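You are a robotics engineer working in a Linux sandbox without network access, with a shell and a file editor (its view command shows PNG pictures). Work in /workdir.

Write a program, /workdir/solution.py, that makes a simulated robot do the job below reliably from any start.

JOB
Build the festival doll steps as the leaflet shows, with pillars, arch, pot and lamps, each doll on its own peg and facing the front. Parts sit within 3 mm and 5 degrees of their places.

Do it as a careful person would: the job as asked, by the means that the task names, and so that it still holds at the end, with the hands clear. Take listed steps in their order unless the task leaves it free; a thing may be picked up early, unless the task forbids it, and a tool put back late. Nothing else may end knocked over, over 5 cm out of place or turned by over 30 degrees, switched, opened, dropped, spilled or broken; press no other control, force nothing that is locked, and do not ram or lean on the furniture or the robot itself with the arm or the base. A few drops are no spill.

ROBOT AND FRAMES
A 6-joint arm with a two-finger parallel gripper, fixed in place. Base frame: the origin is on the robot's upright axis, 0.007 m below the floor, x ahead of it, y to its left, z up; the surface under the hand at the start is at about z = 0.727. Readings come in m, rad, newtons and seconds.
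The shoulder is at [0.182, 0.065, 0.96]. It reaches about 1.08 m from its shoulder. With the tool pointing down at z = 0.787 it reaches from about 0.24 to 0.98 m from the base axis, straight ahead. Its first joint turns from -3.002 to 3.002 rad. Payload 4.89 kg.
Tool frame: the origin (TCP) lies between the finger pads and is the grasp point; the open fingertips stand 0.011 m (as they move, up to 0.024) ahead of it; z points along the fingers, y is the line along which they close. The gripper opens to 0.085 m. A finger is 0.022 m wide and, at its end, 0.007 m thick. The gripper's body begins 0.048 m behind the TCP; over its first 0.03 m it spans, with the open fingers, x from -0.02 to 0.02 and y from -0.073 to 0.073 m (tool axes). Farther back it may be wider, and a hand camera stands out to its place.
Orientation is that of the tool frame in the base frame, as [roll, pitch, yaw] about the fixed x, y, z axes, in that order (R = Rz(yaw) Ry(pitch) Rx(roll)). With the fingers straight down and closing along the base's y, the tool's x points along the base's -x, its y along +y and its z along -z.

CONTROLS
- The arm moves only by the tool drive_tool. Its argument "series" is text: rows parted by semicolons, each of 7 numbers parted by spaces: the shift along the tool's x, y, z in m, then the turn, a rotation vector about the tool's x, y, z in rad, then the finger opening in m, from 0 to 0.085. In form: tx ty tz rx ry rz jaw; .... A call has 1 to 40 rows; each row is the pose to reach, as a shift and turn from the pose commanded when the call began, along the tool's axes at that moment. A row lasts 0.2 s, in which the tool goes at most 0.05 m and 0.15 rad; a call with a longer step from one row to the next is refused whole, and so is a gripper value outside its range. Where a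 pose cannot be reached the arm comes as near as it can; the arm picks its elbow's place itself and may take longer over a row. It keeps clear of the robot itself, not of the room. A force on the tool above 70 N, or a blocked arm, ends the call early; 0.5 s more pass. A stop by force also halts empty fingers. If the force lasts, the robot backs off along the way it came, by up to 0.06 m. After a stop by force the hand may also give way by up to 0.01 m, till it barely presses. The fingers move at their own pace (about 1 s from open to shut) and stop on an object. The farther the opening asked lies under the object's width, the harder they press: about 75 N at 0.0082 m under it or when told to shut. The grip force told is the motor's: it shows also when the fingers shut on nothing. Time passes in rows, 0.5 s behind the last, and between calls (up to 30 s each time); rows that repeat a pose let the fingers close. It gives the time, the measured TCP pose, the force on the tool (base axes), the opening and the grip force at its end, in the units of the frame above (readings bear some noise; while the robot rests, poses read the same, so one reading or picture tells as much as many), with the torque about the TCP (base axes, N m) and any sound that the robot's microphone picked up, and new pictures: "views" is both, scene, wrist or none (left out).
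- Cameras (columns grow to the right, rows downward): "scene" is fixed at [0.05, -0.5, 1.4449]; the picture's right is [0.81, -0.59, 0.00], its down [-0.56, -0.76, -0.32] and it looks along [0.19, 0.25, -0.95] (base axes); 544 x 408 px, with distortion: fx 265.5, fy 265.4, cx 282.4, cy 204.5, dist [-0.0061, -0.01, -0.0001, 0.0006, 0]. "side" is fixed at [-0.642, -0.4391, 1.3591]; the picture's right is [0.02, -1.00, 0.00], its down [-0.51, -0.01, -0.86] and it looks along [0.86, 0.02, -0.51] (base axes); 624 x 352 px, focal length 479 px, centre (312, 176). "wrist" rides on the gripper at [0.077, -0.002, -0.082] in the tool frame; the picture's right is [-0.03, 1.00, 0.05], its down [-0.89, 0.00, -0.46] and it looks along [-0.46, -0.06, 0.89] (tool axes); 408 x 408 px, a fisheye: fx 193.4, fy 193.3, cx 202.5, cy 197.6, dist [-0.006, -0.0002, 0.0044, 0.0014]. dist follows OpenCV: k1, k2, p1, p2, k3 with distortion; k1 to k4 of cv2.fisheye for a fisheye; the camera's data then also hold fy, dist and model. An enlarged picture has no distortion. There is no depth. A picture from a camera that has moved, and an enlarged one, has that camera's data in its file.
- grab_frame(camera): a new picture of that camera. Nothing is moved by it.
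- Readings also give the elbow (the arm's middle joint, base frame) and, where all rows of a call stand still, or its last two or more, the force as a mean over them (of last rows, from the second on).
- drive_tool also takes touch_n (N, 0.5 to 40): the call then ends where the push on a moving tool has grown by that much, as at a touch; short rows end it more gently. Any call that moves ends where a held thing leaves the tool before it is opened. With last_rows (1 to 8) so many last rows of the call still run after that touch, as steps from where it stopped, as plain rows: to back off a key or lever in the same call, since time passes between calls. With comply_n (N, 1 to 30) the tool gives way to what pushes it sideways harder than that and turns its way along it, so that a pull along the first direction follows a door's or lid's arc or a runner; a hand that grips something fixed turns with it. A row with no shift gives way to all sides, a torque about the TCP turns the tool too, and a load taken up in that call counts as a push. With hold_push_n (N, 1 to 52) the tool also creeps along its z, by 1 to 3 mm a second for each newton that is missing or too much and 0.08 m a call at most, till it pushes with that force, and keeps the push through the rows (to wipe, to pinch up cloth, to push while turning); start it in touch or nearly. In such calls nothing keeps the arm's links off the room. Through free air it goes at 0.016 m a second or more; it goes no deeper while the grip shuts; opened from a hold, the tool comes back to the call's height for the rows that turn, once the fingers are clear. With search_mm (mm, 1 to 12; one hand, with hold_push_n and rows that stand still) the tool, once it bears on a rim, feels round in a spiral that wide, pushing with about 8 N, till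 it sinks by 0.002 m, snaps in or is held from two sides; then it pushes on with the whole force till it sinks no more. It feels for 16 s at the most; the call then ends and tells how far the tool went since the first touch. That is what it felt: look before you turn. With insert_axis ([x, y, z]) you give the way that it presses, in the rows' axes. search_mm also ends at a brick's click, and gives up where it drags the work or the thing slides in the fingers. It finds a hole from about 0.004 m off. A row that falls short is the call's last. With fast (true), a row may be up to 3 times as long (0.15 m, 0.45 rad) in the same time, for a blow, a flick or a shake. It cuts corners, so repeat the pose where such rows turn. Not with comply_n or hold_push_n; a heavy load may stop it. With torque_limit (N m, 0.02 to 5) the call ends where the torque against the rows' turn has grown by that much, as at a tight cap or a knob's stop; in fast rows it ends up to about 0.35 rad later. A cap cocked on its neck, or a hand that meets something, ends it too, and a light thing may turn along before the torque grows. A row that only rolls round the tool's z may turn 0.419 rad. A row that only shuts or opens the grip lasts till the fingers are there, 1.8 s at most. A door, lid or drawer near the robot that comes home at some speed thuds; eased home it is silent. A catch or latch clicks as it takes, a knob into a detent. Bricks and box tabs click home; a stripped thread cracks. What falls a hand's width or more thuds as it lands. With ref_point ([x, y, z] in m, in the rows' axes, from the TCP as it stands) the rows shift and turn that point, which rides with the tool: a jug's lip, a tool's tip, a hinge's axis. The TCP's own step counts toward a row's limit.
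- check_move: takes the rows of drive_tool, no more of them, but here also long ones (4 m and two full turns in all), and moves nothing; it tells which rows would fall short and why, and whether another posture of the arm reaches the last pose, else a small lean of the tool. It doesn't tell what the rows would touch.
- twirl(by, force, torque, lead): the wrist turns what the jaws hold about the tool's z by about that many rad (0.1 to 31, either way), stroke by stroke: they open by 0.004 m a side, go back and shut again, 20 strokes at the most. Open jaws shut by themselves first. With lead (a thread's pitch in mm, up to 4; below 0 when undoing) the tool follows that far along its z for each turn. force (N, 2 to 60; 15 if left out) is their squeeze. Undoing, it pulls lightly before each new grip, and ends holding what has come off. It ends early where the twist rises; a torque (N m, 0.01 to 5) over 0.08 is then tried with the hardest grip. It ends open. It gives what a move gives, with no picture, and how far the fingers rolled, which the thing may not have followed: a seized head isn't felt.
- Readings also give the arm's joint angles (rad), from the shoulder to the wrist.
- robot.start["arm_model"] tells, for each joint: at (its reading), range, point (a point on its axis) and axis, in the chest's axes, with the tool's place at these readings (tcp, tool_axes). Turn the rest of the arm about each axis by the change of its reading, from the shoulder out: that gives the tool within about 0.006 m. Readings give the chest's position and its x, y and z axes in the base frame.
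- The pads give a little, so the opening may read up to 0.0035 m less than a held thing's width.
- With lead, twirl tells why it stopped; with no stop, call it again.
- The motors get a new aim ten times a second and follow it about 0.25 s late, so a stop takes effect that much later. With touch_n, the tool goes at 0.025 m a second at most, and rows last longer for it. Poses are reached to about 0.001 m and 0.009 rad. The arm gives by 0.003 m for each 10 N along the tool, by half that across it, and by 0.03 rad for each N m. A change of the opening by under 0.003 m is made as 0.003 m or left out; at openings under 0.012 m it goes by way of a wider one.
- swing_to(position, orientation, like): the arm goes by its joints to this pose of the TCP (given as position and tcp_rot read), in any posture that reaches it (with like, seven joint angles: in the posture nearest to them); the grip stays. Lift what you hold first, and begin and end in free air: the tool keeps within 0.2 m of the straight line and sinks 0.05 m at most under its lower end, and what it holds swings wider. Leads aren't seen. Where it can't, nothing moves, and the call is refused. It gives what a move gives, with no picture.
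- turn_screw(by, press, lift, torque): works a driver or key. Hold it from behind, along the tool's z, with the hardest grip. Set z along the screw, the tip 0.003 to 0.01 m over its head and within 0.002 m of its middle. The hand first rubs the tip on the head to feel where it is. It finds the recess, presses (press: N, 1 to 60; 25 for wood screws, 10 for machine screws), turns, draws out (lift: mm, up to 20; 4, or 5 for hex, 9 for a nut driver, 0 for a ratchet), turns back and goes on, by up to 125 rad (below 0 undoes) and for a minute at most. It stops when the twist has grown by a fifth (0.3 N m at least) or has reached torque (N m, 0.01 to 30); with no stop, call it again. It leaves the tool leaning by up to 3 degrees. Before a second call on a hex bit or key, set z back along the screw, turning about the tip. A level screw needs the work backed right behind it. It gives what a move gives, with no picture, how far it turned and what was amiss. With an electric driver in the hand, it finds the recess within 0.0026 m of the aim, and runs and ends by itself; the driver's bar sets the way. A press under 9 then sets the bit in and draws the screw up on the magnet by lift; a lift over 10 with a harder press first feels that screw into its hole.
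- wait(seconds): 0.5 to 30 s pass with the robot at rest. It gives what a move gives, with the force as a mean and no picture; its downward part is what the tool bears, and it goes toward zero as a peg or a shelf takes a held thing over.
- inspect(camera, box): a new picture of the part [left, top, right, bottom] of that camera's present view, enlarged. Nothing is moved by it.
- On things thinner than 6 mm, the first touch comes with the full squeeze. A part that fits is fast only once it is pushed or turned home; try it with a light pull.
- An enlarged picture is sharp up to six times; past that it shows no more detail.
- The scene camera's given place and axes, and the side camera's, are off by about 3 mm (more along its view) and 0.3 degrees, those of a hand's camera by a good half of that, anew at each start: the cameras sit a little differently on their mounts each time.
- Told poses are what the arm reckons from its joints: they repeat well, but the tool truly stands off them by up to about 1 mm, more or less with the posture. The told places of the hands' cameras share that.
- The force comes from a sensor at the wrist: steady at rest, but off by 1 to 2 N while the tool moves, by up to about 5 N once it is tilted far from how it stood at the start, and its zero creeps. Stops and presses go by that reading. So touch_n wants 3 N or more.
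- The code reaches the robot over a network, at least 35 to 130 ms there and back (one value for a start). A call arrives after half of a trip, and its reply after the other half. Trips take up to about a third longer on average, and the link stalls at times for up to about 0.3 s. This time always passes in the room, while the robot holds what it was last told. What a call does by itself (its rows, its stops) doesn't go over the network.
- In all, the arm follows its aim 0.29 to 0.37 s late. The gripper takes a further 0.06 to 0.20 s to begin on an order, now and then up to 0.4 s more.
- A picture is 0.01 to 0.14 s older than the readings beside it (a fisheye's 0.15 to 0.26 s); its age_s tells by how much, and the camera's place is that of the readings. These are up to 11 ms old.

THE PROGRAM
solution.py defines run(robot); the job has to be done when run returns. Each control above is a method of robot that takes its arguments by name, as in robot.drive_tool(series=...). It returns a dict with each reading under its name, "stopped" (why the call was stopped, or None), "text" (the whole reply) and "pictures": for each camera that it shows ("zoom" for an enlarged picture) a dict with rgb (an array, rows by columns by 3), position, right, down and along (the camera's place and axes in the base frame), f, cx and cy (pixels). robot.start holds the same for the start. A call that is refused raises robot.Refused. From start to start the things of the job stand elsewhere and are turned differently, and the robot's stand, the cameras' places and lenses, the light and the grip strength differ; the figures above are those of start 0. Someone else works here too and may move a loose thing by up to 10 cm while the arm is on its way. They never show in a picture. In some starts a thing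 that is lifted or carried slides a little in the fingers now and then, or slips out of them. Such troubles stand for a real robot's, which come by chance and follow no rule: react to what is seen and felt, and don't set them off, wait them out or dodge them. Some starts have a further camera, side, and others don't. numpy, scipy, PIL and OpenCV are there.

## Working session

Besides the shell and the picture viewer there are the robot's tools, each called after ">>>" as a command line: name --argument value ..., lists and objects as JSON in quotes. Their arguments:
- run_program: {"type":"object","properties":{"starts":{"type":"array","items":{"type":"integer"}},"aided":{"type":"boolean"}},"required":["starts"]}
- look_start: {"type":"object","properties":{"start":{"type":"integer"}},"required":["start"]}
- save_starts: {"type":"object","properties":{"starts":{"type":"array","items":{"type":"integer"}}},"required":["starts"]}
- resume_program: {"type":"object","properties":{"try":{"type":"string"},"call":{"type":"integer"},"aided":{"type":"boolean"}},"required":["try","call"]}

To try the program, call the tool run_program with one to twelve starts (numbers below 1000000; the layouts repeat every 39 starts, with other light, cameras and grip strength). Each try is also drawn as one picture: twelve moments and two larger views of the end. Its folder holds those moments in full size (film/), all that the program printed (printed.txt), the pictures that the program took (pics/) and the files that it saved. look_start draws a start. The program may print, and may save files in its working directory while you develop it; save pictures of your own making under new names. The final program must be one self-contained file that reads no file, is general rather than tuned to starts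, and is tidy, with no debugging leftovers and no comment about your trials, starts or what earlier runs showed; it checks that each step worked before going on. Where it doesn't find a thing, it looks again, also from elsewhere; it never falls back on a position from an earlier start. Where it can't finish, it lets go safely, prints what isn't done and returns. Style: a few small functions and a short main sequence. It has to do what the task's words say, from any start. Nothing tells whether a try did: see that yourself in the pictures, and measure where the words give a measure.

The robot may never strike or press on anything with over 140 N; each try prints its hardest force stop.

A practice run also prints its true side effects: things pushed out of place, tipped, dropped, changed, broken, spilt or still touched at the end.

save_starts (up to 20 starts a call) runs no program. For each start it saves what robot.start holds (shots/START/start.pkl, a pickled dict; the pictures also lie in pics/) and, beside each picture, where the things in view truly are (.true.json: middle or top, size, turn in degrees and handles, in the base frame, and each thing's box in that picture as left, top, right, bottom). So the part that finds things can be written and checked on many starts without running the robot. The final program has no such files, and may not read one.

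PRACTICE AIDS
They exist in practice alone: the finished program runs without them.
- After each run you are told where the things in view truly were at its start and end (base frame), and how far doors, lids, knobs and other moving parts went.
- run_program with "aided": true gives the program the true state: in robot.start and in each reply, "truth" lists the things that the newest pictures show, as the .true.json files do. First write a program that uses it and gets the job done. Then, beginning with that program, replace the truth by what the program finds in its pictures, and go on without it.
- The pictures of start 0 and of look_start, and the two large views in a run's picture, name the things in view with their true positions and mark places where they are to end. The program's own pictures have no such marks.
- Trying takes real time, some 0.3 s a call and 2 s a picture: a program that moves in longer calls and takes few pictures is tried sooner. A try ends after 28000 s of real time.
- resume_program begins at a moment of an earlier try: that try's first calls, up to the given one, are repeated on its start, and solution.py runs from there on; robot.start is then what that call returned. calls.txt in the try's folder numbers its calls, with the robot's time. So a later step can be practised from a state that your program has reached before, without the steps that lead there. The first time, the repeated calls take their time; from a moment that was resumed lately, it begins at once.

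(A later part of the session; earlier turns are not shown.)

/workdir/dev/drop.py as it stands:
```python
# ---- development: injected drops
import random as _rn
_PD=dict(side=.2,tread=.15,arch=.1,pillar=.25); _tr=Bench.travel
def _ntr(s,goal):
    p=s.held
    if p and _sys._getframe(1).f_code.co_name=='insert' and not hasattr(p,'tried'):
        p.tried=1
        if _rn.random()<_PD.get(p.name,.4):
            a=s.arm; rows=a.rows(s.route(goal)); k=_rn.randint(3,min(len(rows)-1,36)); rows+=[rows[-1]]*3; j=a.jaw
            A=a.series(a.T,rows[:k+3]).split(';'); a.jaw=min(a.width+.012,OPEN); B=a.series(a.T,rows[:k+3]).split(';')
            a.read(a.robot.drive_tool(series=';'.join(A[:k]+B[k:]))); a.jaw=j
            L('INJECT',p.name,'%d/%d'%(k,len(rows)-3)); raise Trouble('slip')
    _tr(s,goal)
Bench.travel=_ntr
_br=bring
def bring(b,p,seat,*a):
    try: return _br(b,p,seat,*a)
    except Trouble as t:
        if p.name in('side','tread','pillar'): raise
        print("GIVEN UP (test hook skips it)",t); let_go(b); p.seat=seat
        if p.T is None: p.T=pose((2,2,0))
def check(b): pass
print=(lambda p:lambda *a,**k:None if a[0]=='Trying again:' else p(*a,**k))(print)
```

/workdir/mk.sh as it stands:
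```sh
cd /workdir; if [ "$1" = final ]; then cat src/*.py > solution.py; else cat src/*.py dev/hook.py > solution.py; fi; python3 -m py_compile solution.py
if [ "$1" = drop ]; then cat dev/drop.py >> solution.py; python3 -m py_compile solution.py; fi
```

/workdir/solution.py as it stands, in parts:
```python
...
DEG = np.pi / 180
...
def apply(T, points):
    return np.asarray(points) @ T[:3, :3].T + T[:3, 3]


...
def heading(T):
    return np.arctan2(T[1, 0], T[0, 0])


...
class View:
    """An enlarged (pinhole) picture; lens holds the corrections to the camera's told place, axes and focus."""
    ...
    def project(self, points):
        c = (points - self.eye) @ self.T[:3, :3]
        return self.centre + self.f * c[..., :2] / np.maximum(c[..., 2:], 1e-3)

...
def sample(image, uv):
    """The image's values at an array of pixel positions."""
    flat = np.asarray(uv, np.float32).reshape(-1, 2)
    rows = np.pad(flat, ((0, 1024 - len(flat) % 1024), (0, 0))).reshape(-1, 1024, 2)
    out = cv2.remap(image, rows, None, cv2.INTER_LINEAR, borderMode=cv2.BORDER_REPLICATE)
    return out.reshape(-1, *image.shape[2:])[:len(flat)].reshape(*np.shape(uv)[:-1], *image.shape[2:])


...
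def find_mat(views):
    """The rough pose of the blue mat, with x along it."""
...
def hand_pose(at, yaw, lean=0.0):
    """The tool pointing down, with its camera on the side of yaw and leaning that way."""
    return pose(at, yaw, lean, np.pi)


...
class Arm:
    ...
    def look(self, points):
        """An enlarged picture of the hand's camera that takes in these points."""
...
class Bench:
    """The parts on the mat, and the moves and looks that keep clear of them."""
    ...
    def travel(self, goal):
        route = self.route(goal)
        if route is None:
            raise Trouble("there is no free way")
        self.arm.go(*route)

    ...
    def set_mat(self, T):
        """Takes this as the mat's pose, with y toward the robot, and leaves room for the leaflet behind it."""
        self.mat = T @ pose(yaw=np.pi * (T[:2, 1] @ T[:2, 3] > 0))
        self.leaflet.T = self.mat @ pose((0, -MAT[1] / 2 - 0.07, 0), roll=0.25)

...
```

```bash
cd /workdir && cat > dev/p4.py <<'EOF'

def run(robot):
    b=Bench(robot); b.set_mat(find_mat([View(robot.start['pictures']['scene'])]))
    T=hand_pose(apply(b.mat,(0.1,0.0,0.27)),heading(b.mat)+np.pi/2,30*DEG)
    b.travel(T)
    pts=apply(b.mat,[(x,-0.25,z) for x in(-0.25,0.45) for z in (0,.3)])
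    v=b.arm.look(pts)
    xs=np.arange(-0.3,0.5,0.005); P=np.array([[apply(b.leaflet.T,(x,0,z)) for x in xs] for z in np.arange(.08,.22,.01)])
    c=sample(v.rgb,v.project(P)); w=np.percentile(c.min(-1),70,axis=0)
    x=xs[ndimage.uniform_filter1d(w,50,mode='constant').argmax()]
    v=b.arm.look(apply(b.leaflet.T,[(x+dx,0,z) for dx in(-0.17,0.17) for z in (0.02,.28)]))
    print(x)
EOF
cat src/*.py dev/p4.py > solution.py
```

```text
(no output)
```

>>> run_program --starts '[160,161,162,163,164,166,167,169,170,174,176,177]' --aided true

```text
start 160: the program ran to its end; ended at 3 s after 4 calls; force stops 0; side effects: none; picture: runs/031_start160/film.png
truly, at the start (base frame, m): doll steps plinth middle [0.478, 0.021, 0.751], turned -109.0 degrees; white stepped side middle [0.531, 0.169, 0.811], turned 86.0 degrees; white stepped side middle [0.535, 0.217, 0.811], turned 86.0 degrees; red tread middle [0.307, -0.23, 0.754], turned 86.0 degrees; red tread middle [0.379, -0.248, 0.754], turned 86.0 degrees; red tread middle [0.445, -0.248, 0.754], turned -92.0 degrees; gold pillar middle [0.375, 0.199, 0.785], turned -19.0 degrees; gold pillar middle [0.344, 0.218, 0.785], turned -64.0 degrees; green arch middle [0.536, -0.249, 0.76], turned 71.0 degrees; white doll middle [0.576, 0.326, 0.762], turned 118.0 degrees; orange doll middle [0.338, 0.324, 0.765], turned 29.0 degrees; purple doll middle [0.432, 0.367, 0.762], turned 75.0 degrees; blue doll middle [0.354, 0.387, 0.767], turned -33.0 degrees; pink doll middle [0.523, 0.274, 0.766], turned 51.0 degrees; yellow doll middle [0.579, 0.262, 0.767], turned 176.0 degrees; red doll middle [0.486, 0.338, 0.771], turned -68.0 degrees
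truly, at the end (base frame, m): doll steps plinth middle [0.478, 0.021, 0.751], turned -109.0 degrees; white stepped side middle [0.531, 0.169, 0.811], turned 86.0 degrees; white stepped side middle [0.535, 0.217, 0.811], turned 86.0 degrees; red tread middle [0.307, -0.23, 0.754], turned 86.0 degrees; red tread middle [0.379, -0.248, 0.754], turned 86.0 degrees; red tread middle [0.445, -0.248, 0.754], turned -92.0 degrees; gold pillar middle [0.375, 0.199, 0.785], turned -19.0 degrees; gold pillar middle [0.344, 0.218, 0.785], turned -64.0 degrees; green arch middle [0.536, -0.249, 0.76], turned 71.0 degrees; white doll middle [0.576, 0.326, 0.762], turned 118.0 degrees; orange doll middle [0.338, 0.324, 0.765], turned 29.0 degrees; purple doll middle [0.432, 0.367, 0.762], turned 75.0 degrees; blue doll middle [0.354, 0.387, 0.767], turned -33.0 degrees; pink doll middle [0.523, 0.274, 0.766], turned 51.0 degrees; yellow doll middle [0.579, 0.262, 0.767], turned 176.0 degrees; red doll middle [0.486, 0.338, 0.771], turned -68.0 degrees
0.3750000000000006

start 161: the program ran to its end; ended at 5 s after 4 calls; force stops 0; side effects: none; picture: runs/031_start161/film.png
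truly, at the start (base frame, m): doll steps plinth middle [0.408, -0.429, 0.738], turned -133.0 degrees; white stepped side middle [0.54, -0.329, 0.798], turned 50.0 degrees; white stepped side middle [0.571, -0.292, 0.798], turned 50.0 degrees; red tread middle [0.062, -0.549, 0.741], turned 71.0 degrees; red tread middle [0.174, -0.556, 0.742], turned 51.0 degrees; red tread middle [0.228, -0.625, 0.742], turned 50.0 degrees; gold pillar middle [0.419, -0.242, 0.773], turned -122.0 degrees; gold pillar middle [0.42, -0.182, 0.773], turned 13.0 degrees; green arch middle [0.285, -0.661, 0.748], turned -127.0 degrees; white doll middle [0.475, -0.06, 0.749], turned -158.0 degrees; orange doll middle [0.529, -0.127, 0.752], turned 22.0 degrees; purple doll middle [0.564, -0.103, 0.749], turned 170.0 degrees; blue doll middle [0.516, -0.024, 0.755], turned 55.0 degrees; pink doll middle [0.638, -0.294, 0.753], turned -111.0 degrees; yellow doll middle [0.652, -0.157, 0.755], turned -59.0 degrees; red doll middle [0.503, -0.173, 0.758], turned 116.0 degrees
truly, at the end (base frame, m): doll steps plinth middle [0.408, -0.429, 0.738], turned -133.0 degrees; white stepped side middle [0.54, -0.329, 0.798], turned 50.0 degrees; white stepped side middle [0.571, -0.292, 0.798], turned 50.0 degrees; red tread middle [0.062, -0.549, 0.741], turned 71.0 degrees; red tread middle [0.174, -0.556, 0.742], turned 51.0 degrees; red tread middle [0.228, -0.625, 0.742], turned 50.0 degrees; gold pillar middle [0.419, -0.242, 0.773], turned -122.0 degrees; gold pillar middle [0.42, -0.182, 0.773], turned 13.0 degrees; green arch middle [0.285, -0.661, 0.748], turned -127.0 degrees; white doll middle [0.475, -0.06, 0.749], turned -158.0 degrees; orange doll middle [0.529, -0.127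, 0.752], turned 22.0 degrees; purple doll middle [0.564, -0.103, 0.749], turned 170.0 degrees; blue doll middle [0.516, -0.024, 0.755], turned 55.0 degrees; pink doll middle [0.638, -0.294, 0.753], turned -111.0 degrees; yellow doll middle [0.652, -0.157, 0.755], turned -59.0 degrees; red doll middle [0.503, -0.173, 0.758], turned 116.0 degrees
0.1350000000000004

start 162: the program ran to its end; ended at 4 s after 4 calls; force stops 0; side effects: none; picture: runs/031_start162/film.png
truly, at the start (base frame, m): doll steps plinth middle [0.354, -0.387, 0.739], turned -137.0 degrees; white stepped side middle [0.508, -0.299, 0.799], turned 39.0 degrees; white stepped side middle [0.545, -0.268, 0.799], turned 39.0 degrees; red tread middle [0.048, -0.392, 0.742], turned 47.0 degrees; red tread middle [0.102, -0.456, 0.742], turned 55.0 degrees; red tread middle [0.144, -0.546, 0.742], turned 47.0 degrees; gold pillar middle [0.38, -0.174, 0.773], turned 40.0 degrees; gold pillar middle [0.434, -0.116, 0.773], turned -119.0 degrees; green arch middle [0.184, -0.618, 0.748], turned 57.0 degrees; white doll middle [0.654, -0.141, 0.75], turned -24.0 degrees; orange doll middle [0.489, -0.059, 0.753], turned -25.0 degrees; purple doll middle [0.65, -0.232, 0.75], turned -85.0 degrees; blue doll middle [0.517, -0.133, 0.755], turned -32.0 degrees; pink doll middle [0.525, 0.001, 0.754], turned -59.0 degrees; yellow doll middle [0.617, -0.168, 0.755], turned -49.0 degrees; red doll middle [0.475, -0.125, 0.759], turned -157.0 degrees
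truly, at the end (base frame, m): doll steps plinth middle [0.354, -0.387, 0.739], turned -137.0 degrees; white stepped side middle [0.508, -0.299, 0.799], turned 39.0 degrees; white stepped side middle [0.545, -0.268, 0.799], turned 39.0 degrees; red tread middle [0.048, -0.392, 0.742], turned 47.0 degrees; red tread middle [0.102, -0.456, 0.742], turned 55.0 degrees; red tread middle [0.144, -0.546, 0.742], turned 47.0 degrees; gold pillar middle [0.38, -0.174, 0.773], turned 40.0 degrees; gold pillar middle [0.434, -0.116, 0.773], turned -119.0 degrees; green arch middle [0.184, -0.618, 0.748], turned 57.0 degrees; white doll middle [0.654, -0.141, 0.75], turned -24.0 degrees; orange doll middle [0.489, -0.059, 0.753], turned -25.0 degrees; purple doll middle [0.65, -0.232, 0.75], turned -85.0 degrees; blue doll middle [0.517, -0.133, 0.755], turned -32.0 degrees; pink doll middle [0.525, 0.001, 0.754], turned -59.0 degrees; yellow doll middle [0.617, -0.168, 0.755], turned -49.0 degrees; red doll middle [0.475, -0.125, 0.759], turned -157.0 degrees
0.18500000000000044

start 163: the program ran to its end; ended at 4 s after 4 calls; force stops 0; side effects: none; picture: runs/031_start163/film.png
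truly, at the start (base frame, m): doll steps plinth middle [0.42, -0.211, 0.747], turned -124.0 degrees; white stepped side middle [0.544, -0.136, 0.804], turned 52.0 degrees; white stepped side middle [0.573, -0.099, 0.804], turned 52.0 degrees; red tread middle [0.152, -0.34, 0.75], turned 46.0 degrees; red tread middle [0.214, -0.377, 0.75], turned 46.0 degrees; red tread middle [0.267, -0.437, 0.75], turned 34.0 degrees; gold pillar middle [0.439, -0.037, 0.779], turned 6.0 degrees; gold pillar middle [0.437, 0.005, 0.779], turned 24.0 degrees; green arch middle [0.327, -0.482, 0.756], turned 52.0 degrees; white doll middle [0.5, 0.136, 0.757], turned 54.0 degrees; orange doll middle [0.47, 0.092, 0.76], turned 77.0 degrees; purple doll middle [0.456, 0.052, 0.757], turned 176.0 degrees; blue doll middle [0.633, 0.049, 0.762], turned 32.0 degrees; pink doll middle [0.673, -0.032, 0.761], turned 135.0 degrees; yellow doll middle [0.511, 0.019, 0.762], turned 36.0 degrees; red doll middle [0.647, -0.074, 0.766], turned 172.0 degrees
truly, at the end (base frame, m): doll steps plinth middle [0.42, -0.211, 0.747], turned -124.0 degrees; white stepped side middle [0.544, -0.136, 0.804], turned 52.0 degrees; white stepped side middle [0.573, -0.099, 0.804], turned 52.0 degrees; red tread middle [0.152, -0.34, 0.75], turned 46.0 degrees; red tread middle [0.214, -0.377, 0.75], turned 46.0 degrees; red tread middle [0.267, -0.437, 0.75], turned 34.0 degrees; gold pillar middle [0.439, -0.037, 0.779], turned 6.0 degrees; gold pillar middle [0.437, 0.005, 0.779], turned 24.0 degrees; green arch middle [0.327, -0.482, 0.756], turned 52.0 degrees; white doll middle [0.5, 0.136, 0.757], turned 54.0 degrees; orange doll middle [0.47, 0.092, 0.76], turned 77.0 degrees; purple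 doll middle [0.456, 0.052, 0.757], turned 176.0 degrees; blue doll middle [0.633, 0.049, 0.762], turned 32.0 degrees; pink doll middle [0.673, -0.032, 0.761], turned 135.0 degrees; yellow doll middle [0.511, 0.019, 0.762], turned 36.0 degrees; red doll middle [0.647, -0.074, 0.766], turned 172.0 degrees
0.29500000000000054

start 164: the program ran to its end; ended at 4 s after 4 calls; force stops 0; side effects: none; picture: runs/031_start164/film.png
truly, at the start (base frame, m): doll steps plinth middle [0.415, -0.379, 0.736], turned -148.0 degrees; white stepped side middle [0.56, -0.301, 0.795], turned 50.0 degrees; white stepped side middle [0.591, -0.265, 0.795], turned 50.0 degrees; red tread middle [0.141, -0.494, 0.74], turned -130.0 degrees; red tread middle [0.198, -0.531, 0.74], turned 49.0 degrees; red tread middle [0.247, -0.581, 0.74], turned 50.0 degrees; gold pillar middle [0.454, -0.208, 0.77], turned -64.0 degrees; gold pillar middle [0.44, -0.163, 0.77], turned 73.0 degrees; green arch middle [0.297, -0.652, 0.745], turned 71.0 degrees; white doll middle [0.525, -0.009, 0.747], turned -21.0 degrees; orange doll middle [0.516, -0.075, 0.75], turned 20.0 degrees; purple doll middle [0.594, -0.054, 0.747], turned -118.0 degrees; blue doll middle [0.567, -0.134, 0.752], turned -69.0 degrees; pink doll middle [0.613, -0.224, 0.751], turned 126.0 degrees; yellow doll middle [0.526, -0.167, 0.752], turned -90.0 degrees; red doll middle [0.48, -0.11, 0.756], turned 27.0 degrees
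truly, at the end (base frame, m): doll steps plinth middle [0.415, -0.379, 0.736], turned -148.0 degrees; white stepped side middle [0.56, -0.301, 0.795], turned 50.0 degrees; white stepped side middle [0.591, -0.265, 0.795], turned 50.0 degrees; red tread middle [0.141, -0.494, 0.74], turned -130.0 degrees; red tread middle [0.198, -0.531, 0.74], turned 49.0 degrees; red tread middle [0.247, -0.581, 0.74], turned 50.0 degrees; gold pillar middle [0.454, -0.208, 0.77], turned -64.0 degrees; gold pillar middle [0.44, -0.163, 0.77], turned 73.0 degrees; green arch middle [0.297, -0.652, 0.745], turned 71.0 degrees; white doll middle [0.525, -0.009, 0.747], turned -21.0 degrees; orange doll middle [0.516, -0.075, 0.75], turned 20.0 degrees; purple doll middle [0.594, -0.054, 0.747], turned -118.0 degrees; blue doll middle [0.567, -0.134, 0.752], turned -69.0 degrees; pink doll middle [0.613, -0.224, 0.751], turned 126.0 degrees; yellow doll middle [0.526, -0.167, 0.752], turned -90.0 degrees; red doll middle [0.48, -0.11, 0.756], turned 27.0 degrees
0.3750000000000006

start 166: the program ran to its end; ended at 5 s after 4 calls; force stops 0; side effects: none; picture: runs/031_start166/film.png
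truly, at the start (base frame, m): doll steps plinth middle [0.319, -0.326, 0.75], turned -151.0 degrees; white stepped side middle [0.462, -0.256, 0.808], turned 47.0 degrees; white stepped side middle [0.493, -0.221, 0.808], turned 47.0 degrees; red tread middle [0.038, -0.43, 0.753], turned 47.0 degrees; red tread middle [0.092, -0.48, 0.753], turned -129.0 degrees; red tread middle [0.131, -0.53, 0.753], turned 49.0 degrees; gold pillar middle [0.358, -0.148, 0.783], turned -36.0 degrees; gold pillar middle [0.367, -0.079, 0.783], turned -77.0 degrees; green arch middle [0.21, -0.589, 0.759], turned 47.0 degrees; white doll middle [0.5, -0.024, 0.76], turned 25.0 degrees; orange doll middle [0.436, 0.017, 0.763], turned 114.0 degrees; purple doll middle [0.465, -0.067, 0.76], turned -72.0 degrees; blue doll middle [0.529, -0.116, 0.765], turned 77.0 degrees; pink doll middle [0.48, -0.165, 0.764], turned 167.0 degrees; yellow doll middle [0.567, -0.071, 0.765], turned -128.0 degrees; red doll middle [0.387, -0.048, 0.769], turned -142.0 degrees
truly, at the end (base frame, m): doll steps plinth middle [0.319, -0.326, 0.75], turned -151.0 degrees; white stepped side middle [0.462, -0.256, 0.808], turned 47.0 degrees; white stepped side middle [0.493, -0.221, 0.808], turned 47.0 degrees; red tread middle [0.038, -0.43, 0.753], turned 47.0 degrees; red tread middle [0.092, -0.48, 0.753], turned -129.0 degrees; red tread middle [0.131, -0.53, 0.753], turned 49.0 degrees; gold pillar middle [0.358, -0.148, 0.783], turned -36.0 degrees; gold pillar middle [0.367, -0.079, 0.783], turned -77.0 degrees; green arch middle [0.21, -0.589, 0.759], turned 47.0 degrees; white doll middle [0.5, -0.024, 0.76], turned 25.0 degrees; orange doll middle [0.436, 0.017, 0.763], turned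 114.0 degrees; purple doll middle [0.465, -0.067, 0.76], turned -72.0 degrees; blue doll middle [0.529, -0.116, 0.765], turned 77.0 degrees; pink doll middle [0.48, -0.165, 0.764], turned 167.0 degrees; yellow doll middle [0.567, -0.071, 0.765], turned -128.0 degrees; red doll middle [0.387, -0.048, 0.769], turned -142.0 degrees
0.3750000000000006

start 167: the program ran to its end; ended at 4 s after 4 calls; force stops 0; side effects: none; picture: runs/031_start167/film.png
truly, at the start (base frame, m): doll steps plinth middle [0.458, -0.344, 0.735], turned -139.0 degrees; white stepped side middle [0.597, -0.277, 0.797], turned 44.0 degrees; white stepped side middle [0.633, -0.243, 0.797], turned 44.0 degrees; red tread middle [0.113, -0.428, 0.739], turned -149.0 degrees; red tread middle [0.186, -0.482, 0.739], turned 38.0 degrees; red tread middle [0.243, -0.537, 0.739], turned -133.0 degrees; gold pillar middle [0.502, -0.148, 0.77], turned 126.0 degrees; gold pillar middle [0.497, -0.095, 0.77], turned 162.0 degrees; green arch middle [0.31, -0.612, 0.745], turned 35.0 degrees; white doll middle [0.634, -0.07, 0.746], turned 119.0 degrees; orange doll middle [0.543, -0.05, 0.749], turned 115.0 degrees; purple doll middle [0.639, -0.194, 0.746], turned -28.0 degrees; blue doll middle [0.719, -0.238, 0.752], turned 138.0 degrees; pink doll middle [0.579, -0.028, 0.75], turned 109.0 degrees; yellow doll middle [0.733, -0.098, 0.752], turned 93.0 degrees; red doll middle [0.602, -0.125, 0.756], turned 110.0 degrees
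truly, at the end (base frame, m): doll steps plinth middle [0.458, -0.344, 0.735], turned -139.0 degrees; white stepped side middle [0.597, -0.277, 0.797], turned 44.0 degrees; white stepped side middle [0.633, -0.243, 0.797], turned 44.0 degrees; red tread middle [0.113, -0.428, 0.739], turned -149.0 degrees; red tread middle [0.186, -0.482, 0.739], turned 38.0 degrees; red tread middle [0.243, -0.537, 0.739], turned -133.0 degrees; gold pillar middle [0.502, -0.148, 0.77], turned 126.0 degrees; gold pillar middle [0.497, -0.095, 0.77], turned 162.0 degrees; green arch middle [0.31, -0.612, 0.745], turned 35.0 degrees; white doll middle [0.634, -0.07, 0.746], turned 119.0 degrees; orange doll middle [0.543, -0.05, 0.749], turned 115.0 degrees; purple doll middle [0.639, -0.194, 0.746], turned -28.0 degrees; blue doll middle [0.719, -0.238, 0.752], turned 138.0 degrees; pink doll middle [0.579, -0.028, 0.75], turned 109.0 degrees; yellow doll middle [0.733, -0.098, 0.752], turned 93.0 degrees; red doll middle [0.602, -0.125, 0.756], turned 110.0 degrees
0.28500000000000053

start 169: the program ran to its end; ended at 5 s after 4 calls; force stops 0; side effects: none; picture: runs/031_start169/film.png
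truly, at the start (base frame, m): doll steps plinth middle [0.467, -0.293, 0.749], turned -127.0 degrees; white stepped side middle [0.607, -0.213, 0.81], turned 44.0 degrees; white stepped side middle [0.642, -0.179, 0.81], turned 44.0 degrees; red tread middle [0.156, -0.37, 0.753], turned 44.0 degrees; red tread middle [0.213, -0.411, 0.753], turned 47.0 degrees; red tread middle [0.257, -0.456, 0.753], turned 48.0 degrees; gold pillar middle [0.486, -0.109, 0.784], turned -173.0 degrees; gold pillar middle [0.507, -0.062, 0.784], turned -119.0 degrees; green arch middle [0.304, -0.535, 0.759], turned 42.0 degrees; white doll middle [0.652, 0.038, 0.76], turned -170.0 degrees; orange doll middle [0.594, 0.074, 0.763], turned 124.0 degrees; purple doll middle [0.561, 0.045, 0.76], turned -64.0 degrees; blue doll middle [0.715, -0.042, 0.765], turned 90.0 degrees; pink doll middle [0.733, -0.176, 0.764], turned 1.0 degrees; yellow doll middle [0.697, -0.11, 0.765], turned -54.0 degrees; red doll middle [0.628, -0.039, 0.769], turned 18.0 degrees
truly, at the end (base frame, m): doll steps plinth middle [0.467, -0.293, 0.749], turned -127.0 degrees; white stepped side middle [0.607, -0.213, 0.81], turned 44.0 degrees; white stepped side middle [0.642, -0.179, 0.81], turned 44.0 degrees; red tread middle [0.156, -0.37, 0.753], turned 44.0 degrees; red tread middle [0.213, -0.411, 0.753], turned 47.0 degrees; red tread middle [0.257, -0.456, 0.753], turned 48.0 degrees; gold pillar middle [0.486, -0.109, 0.784], turned -173.0 degrees; gold pillar middle [0.507, -0.062, 0.784], turned -119.0 degrees; green arch middle [0.304, -0.535, 0.759], turned 42.0 degrees; white doll middle [0.652, 0.038, 0.76], turned -170.0 degrees; orange doll middle [0.594, 0.074, 0.763], turned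 124.0 degrees; purple doll middle [0.561, 0.045, 0.76], turned -64.0 degrees; blue doll middle [0.715, -0.042, 0.765], turned 90.0 degrees; pink doll middle [0.733, -0.176, 0.764], turned 1.0 degrees; yellow doll middle [0.697, -0.11, 0.765], turned -54.0 degrees; red doll middle [0.628, -0.039, 0.769], turned 18.0 degrees
0.3600000000000006

start 170: the program ran to its end; ended at 4 s after 4 calls; force stops 0; side effects: none; picture: runs/031_start170/film.png
truly, at the start (base frame, m): doll steps plinth middle [0.333, -0.332, 0.747], turned -119.0 degrees; white stepped side middle [0.48, -0.254, 0.806], turned 46.0 degrees; white stepped side middle [0.512, -0.22, 0.806], turned 46.0 degrees; red tread middle [0.054, -0.431, 0.751], turned 49.0 degrees; red tread middle [0.115, -0.482, 0.751], turned 46.0 degrees; red tread middle [0.159, -0.522, 0.751], turned 46.0 degrees; gold pillar middle [0.356, -0.141, 0.781], turned -138.0 degrees; gold pillar middle [0.38, -0.078, 0.781], turned 29.0 degrees; green arch middle [0.231, -0.577, 0.757], turned 62.0 degrees; white doll middle [0.621, -0.153, 0.758], turned -75.0 degrees; orange doll middle [0.478, 0.031, 0.761], turned -164.0 degrees; purple doll middle [0.516, -0.179, 0.758], turned 55.0 degrees; blue doll middle [0.581, -0.225, 0.763], turned 0.0 degrees; pink doll middle [0.388, -0.041, 0.762], turned 136.0 degrees; yellow doll middle [0.466, -0.121, 0.763], turned -23.0 degrees; red doll middle [0.447, 0.007, 0.767], turned -99.0 degrees
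truly, at the end (base frame, m): doll steps plinth middle [0.333, -0.332, 0.747], turned -119.0 degrees; white stepped side middle [0.48, -0.254, 0.806], turned 46.0 degrees; white stepped side middle [0.512, -0.22, 0.806], turned 46.0 degrees; red tread middle [0.054, -0.431, 0.751], turned 49.0 degrees; red tread middle [0.115, -0.482, 0.751], turned 46.0 degrees; red tread middle [0.159, -0.522, 0.751], turned 46.0 degrees; gold pillar middle [0.356, -0.141, 0.781], turned -138.0 degrees; gold pillar middle [0.38, -0.078, 0.781], turned 29.0 degrees; green arch middle [0.231, -0.577, 0.757], turned 62.0 degrees; white doll middle [0.621, -0.153, 0.758], turned -75.0 degrees; orange doll middle [0.478, 0.031, 0.761], turned -164.0 degrees; purple doll middle [0.516, -0.179, 0.758], turned 55.0 degrees; blue doll middle [0.581, -0.225, 0.763], turned 0.0 degrees; pink doll middle [0.388, -0.041, 0.762], turned 136.0 degrees; yellow doll middle [0.466, -0.121, 0.763], turned -23.0 degrees; red doll middle [0.447, 0.007, 0.767], turned -99.0 degrees
0.17000000000000043

start 174: the program ran to its end; ended at 4 s after 4 calls; force stops 0; side effects: none; picture: runs/031_start174/film.png
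truly, at the start (base frame, m): doll steps plinth middle [0.376, -0.355, 0.75], turned -135.0 degrees; white stepped side middle [0.516, -0.275, 0.812], turned 43.0 degrees; white stepped side middle [0.552, -0.242, 0.812], turned 43.0 degrees; red tread middle [0.032, -0.437, 0.754], turned 52.0 degrees; red tread middle [0.12, -0.455, 0.754], turned -138.0 degrees; red tread middle [0.175, -0.544, 0.754], turned -125.0 degrees; gold pillar middle [0.419, -0.139, 0.785], turned 102.0 degrees; gold pillar middle [0.399, -0.091, 0.785], turned 73.0 degrees; green arch middle [0.227, -0.601, 0.76], turned 43.0 degrees; white doll middle [0.576, -0.053, 0.762], turned -41.0 degrees; orange doll middle [0.439, -0.048, 0.765], turned 116.0 degrees; purple doll middle [0.523, 0.021, 0.762], turned 120.0 degrees; blue doll middle [0.642, -0.122, 0.767], turned 118.0 degrees; pink doll middle [0.471, -0.015, 0.766], turned 58.0 degrees; yellow doll middle [0.641, -0.182, 0.767], turned -4.0 degrees; red doll middle [0.554, -0.094, 0.771], turned -23.0 degrees
truly, at the end (base frame, m): doll steps plinth middle [0.376, -0.355, 0.75], turned -135.0 degrees; white stepped side middle [0.516, -0.275, 0.812], turned 43.0 degrees; white stepped side middle [0.552, -0.242, 0.812], turned 43.0 degrees; red tread middle [0.032, -0.437, 0.754], turned 52.0 degrees; red tread middle [0.12, -0.455, 0.754], turned -138.0 degrees; red tread middle [0.175, -0.544, 0.754], turned -125.0 degrees; gold pillar middle [0.419, -0.139, 0.785], turned 102.0 degrees; gold pillar middle [0.399, -0.091, 0.785], turned 73.0 degrees; green arch middle [0.227, -0.601, 0.76], turned 43.0 degrees; white doll middle [0.576, -0.053, 0.762], turned -41.0 degrees; orange doll middle [0.439, -0.048, 0.765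], turned 116.0 degrees; purple doll middle [0.523, 0.021, 0.762], turned 120.0 degrees; blue doll middle [0.642, -0.122, 0.767], turned 118.0 degrees; pink doll middle [0.471, -0.015, 0.766], turned 58.0 degrees; yellow doll middle [0.641, -0.182, 0.767], turned -4.0 degrees; red doll middle [0.554, -0.094, 0.771], turned -23.0 degrees
0.29000000000000054

start 176: the program ran to its end; ended at 5 s after 4 calls; force stops 0; side effects: none; picture: runs/031_start176/film.png
truly, at the start (base frame, m): doll steps plinth middle [0.323, -0.445, 0.742], turned -147.0 degrees; white stepped side middle [0.488, -0.363, 0.802], turned 40.0 degrees; white stepped side middle [0.525, -0.332, 0.802], turned 40.0 degrees; red tread middle [0.031, -0.471, 0.746], turned 41.0 degrees; red tread middle [0.083, -0.539, 0.746], turned 40.0 degrees; red tread middle [0.112, -0.608, 0.746], turned -148.0 degrees; gold pillar middle [0.387, -0.226, 0.777], turned 66.0 degrees; gold pillar middle [0.415, -0.2, 0.777], turned 91.0 degrees; green arch middle [0.184, -0.674, 0.752], turned -175.0 degrees; white doll middle [0.563, -0.125, 0.754], turned 7.0 degrees; orange doll middle [0.531, -0.081, 0.756], turned -108.0 degrees; purple doll middle [0.467, -0.104, 0.754], turned 40.0 degrees; blue doll middle [0.573, -0.241, 0.759], turned -163.0 degrees; pink doll middle [0.631, -0.312, 0.757], turned -62.0 degrees; yellow doll middle [0.519, -0.191, 0.759], turned 159.0 degrees; red doll middle [0.611, -0.228, 0.763], turned 136.0 degrees
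truly, at the end (base frame, m): doll steps plinth middle [0.323, -0.445, 0.742], turned -147.0 degrees; white stepped side middle [0.488, -0.363, 0.802], turned 40.0 degrees; white stepped side middle [0.525, -0.332, 0.802], turned 40.0 degrees; red tread middle [0.031, -0.471, 0.746], turned 41.0 degrees; red tread middle [0.083, -0.539, 0.746], turned 40.0 degrees; red tread middle [0.112, -0.608, 0.746], turned -148.0 degrees; gold pillar middle [0.387, -0.226, 0.777], turned 66.0 degrees; gold pillar middle [0.415, -0.2, 0.777], turned 91.0 degrees; green arch middle [0.184, -0.674, 0.752], turned -175.0 degrees; white doll middle [0.563, -0.125, 0.754], turned 7.0 degrees; orange doll middle [0.531, -0.081, 0.756], turned -108.0 degrees; purple doll middle [0.467, -0.104, 0.754], turned 40.0 degrees; blue doll middle [0.573, -0.241, 0.759], turned -163.0 degrees; pink doll middle [0.631, -0.312, 0.757], turned -62.0 degrees; yellow doll middle [0.519, -0.191, 0.759], turned 159.0 degrees; red doll middle [0.611, -0.228, 0.763], turned 136.0 degrees
0.3750000000000006

start 177: the program ran to its end; ended at 5 s after 4 calls; force stops 0; side effects: none; picture: runs/031_start177/film.png
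truly, at the start (base frame, m): doll steps plinth middle [0.432, -0.376, 0.741], turned -139.0 degrees; white stepped side middle [0.553, -0.298, 0.799], turned 47.0 degrees; white stepped side middle [0.586, -0.264, 0.799], turned 47.0 degrees; red tread middle [0.096, -0.48, 0.745], turned -115.0 degrees; red tread middle [0.199, -0.511, 0.745], turned 39.0 degrees; red tread middle [0.225, -0.588, 0.745], turned 34.0 degrees; gold pillar middle [0.45, -0.187, 0.774], turned -42.0 degrees; gold pillar middle [0.438, -0.123, 0.774], turned 47.0 degrees; green arch middle [0.271, -0.663, 0.751], turned -123.0 degrees; white doll middle [0.587, -0.212, 0.752], turned 20.0 degrees; orange doll middle [0.557, -0.033, 0.755], turned 18.0 degrees; purple doll middle [0.51, -0.047, 0.752], turned 19.0 degrees; blue doll middle [0.522, -0.166, 0.757], turned -26.0 degrees; pink doll middle [0.486, -0.079, 0.756], turned -96.0 degrees; yellow doll middle [0.578, -0.101, 0.757], turned -54.0 degrees; red doll middle [0.638, -0.186, 0.761], turned -65.0 degrees
truly, at the end (base frame, m): doll steps plinth middle [0.432, -0.376, 0.741], turned -139.0 degrees; white stepped side middle [0.553, -0.298, 0.799], turned 47.0 degrees; white stepped side middle [0.586, -0.264, 0.799], turned 47.0 degrees; red tread middle [0.096, -0.48, 0.745], turned -115.0 degrees; red tread middle [0.199, -0.511, 0.745], turned 39.0 degrees; red tread middle [0.225, -0.588, 0.745], turned 34.0 degrees; gold pillar middle [0.45, -0.187, 0.774], turned -42.0 degrees; gold pillar middle [0.438, -0.123, 0.774], turned 47.0 degrees; green arch middle [0.271, -0.663, 0.751], turned -123.0 degrees; white doll middle [0.587, -0.212, 0.752], turned 20.0 degrees; orange doll middle [0.557, -0.033, 0.755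], turned 18.0 degrees; purple doll middle [0.51, -0.047, 0.752], turned 19.0 degrees; blue doll middle [0.522, -0.166, 0.757], turned -26.0 degrees; pink doll middle [0.486, -0.079, 0.756], turned -96.0 degrees; yellow doll middle [0.578, -0.101, 0.757], turned -54.0 degrees; red doll middle [0.638, -0.186, 0.761], turned -65.0 degrees
0.2450000000000005
```

```bash
cd /workdir && sh mk.sh; ls runs/031_start160/pics; python3 -c "
import cv2,glob,numpy as np
ims=[]
for d in sorted(glob.glob('runs/031_*')):
    f=sorted(glob.glob(d+'/pics/*zoom*.png'))[-1]; im=cv2.imread(f); ims.append(cv2.resize(im,(480,480),interpolation=cv2.INTER_AREA))
print(im.shape)
cv2.imwrite('v/a.png',np.vstack([np.hstack(ims[i:i+4]) for i in (0,4,8)]))"
```

```text
000_scene.json
000_scene.png
000_side.json
000_side.png
000_wrist.json
000_wrist.png
003_zoom.json
003_zoom.png
004_zoom.json
004_zoom.png
(408, 408, 3)
```

View /workdir/v/a.png

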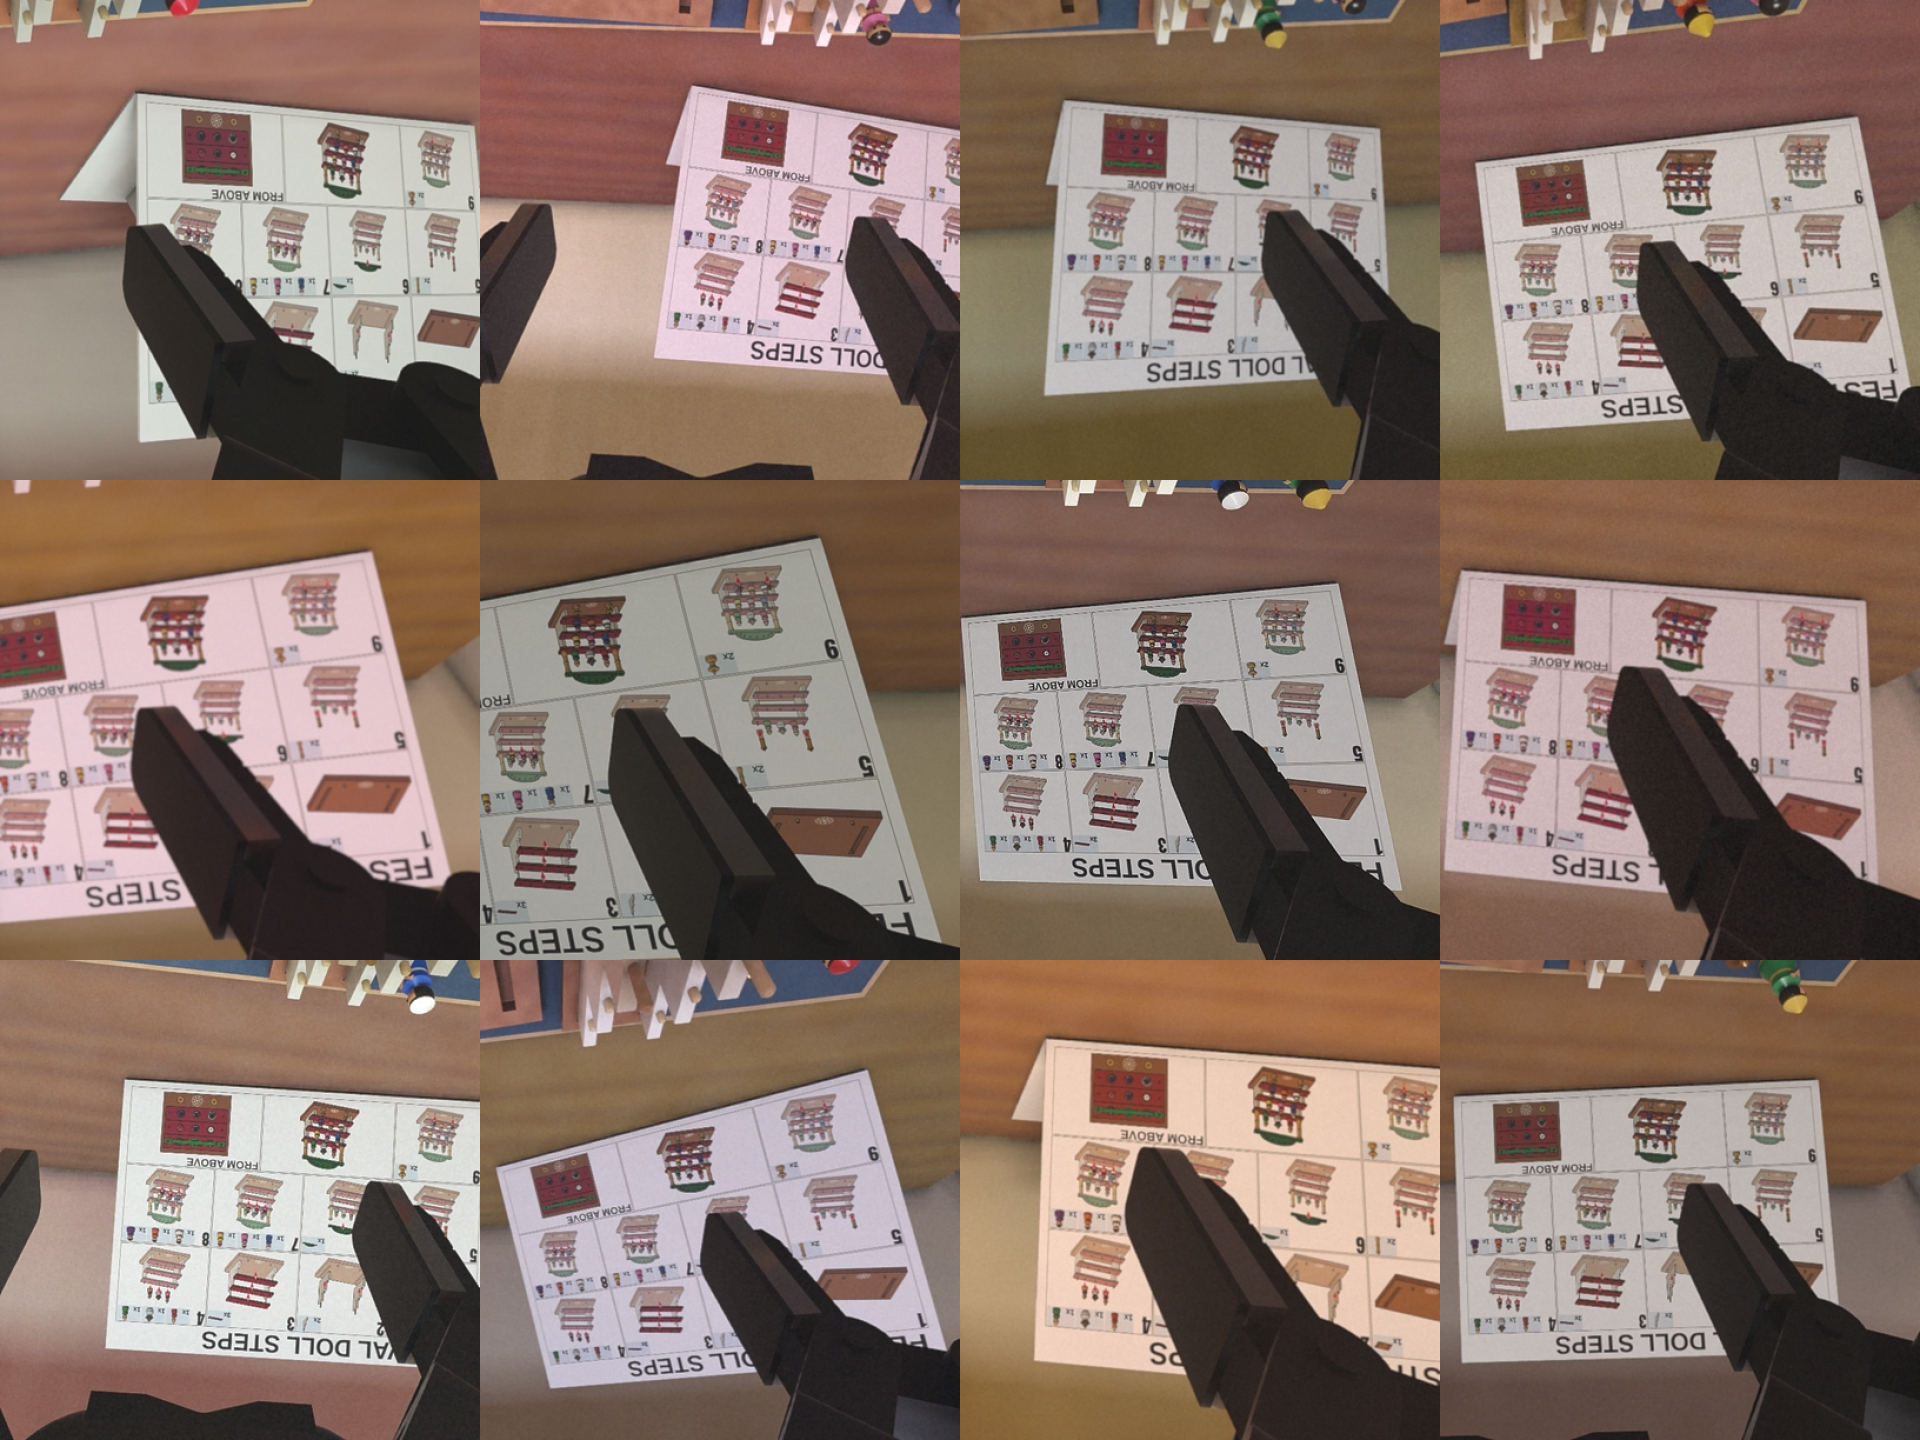

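```bash
cd /workdir && sh mk.sh && tail -3 solution.py | cut -c1-100; grep -c INJECT solution.py; grep -n "fromkeys" solution.py
```

```text
_run=run
def run(robot):
    _run(_Rob(robot)); print('real %.0f s, cpu %.0f s, %d views'%(_tm.time()-_t0,_tm.process_time(),
0
1108:    **dict.fromkeys(("red", "green", "blue", "yellow", "pink", "orange"), [(0, 20, 0, 24.5, 0)]),
1109:    **dict.fromkeys(("white", "purple"), [(0, 5, 0, 30, 0), (0, 7, 0, 30, 3), (0, 20, 0, 24.5, 8)])}
```

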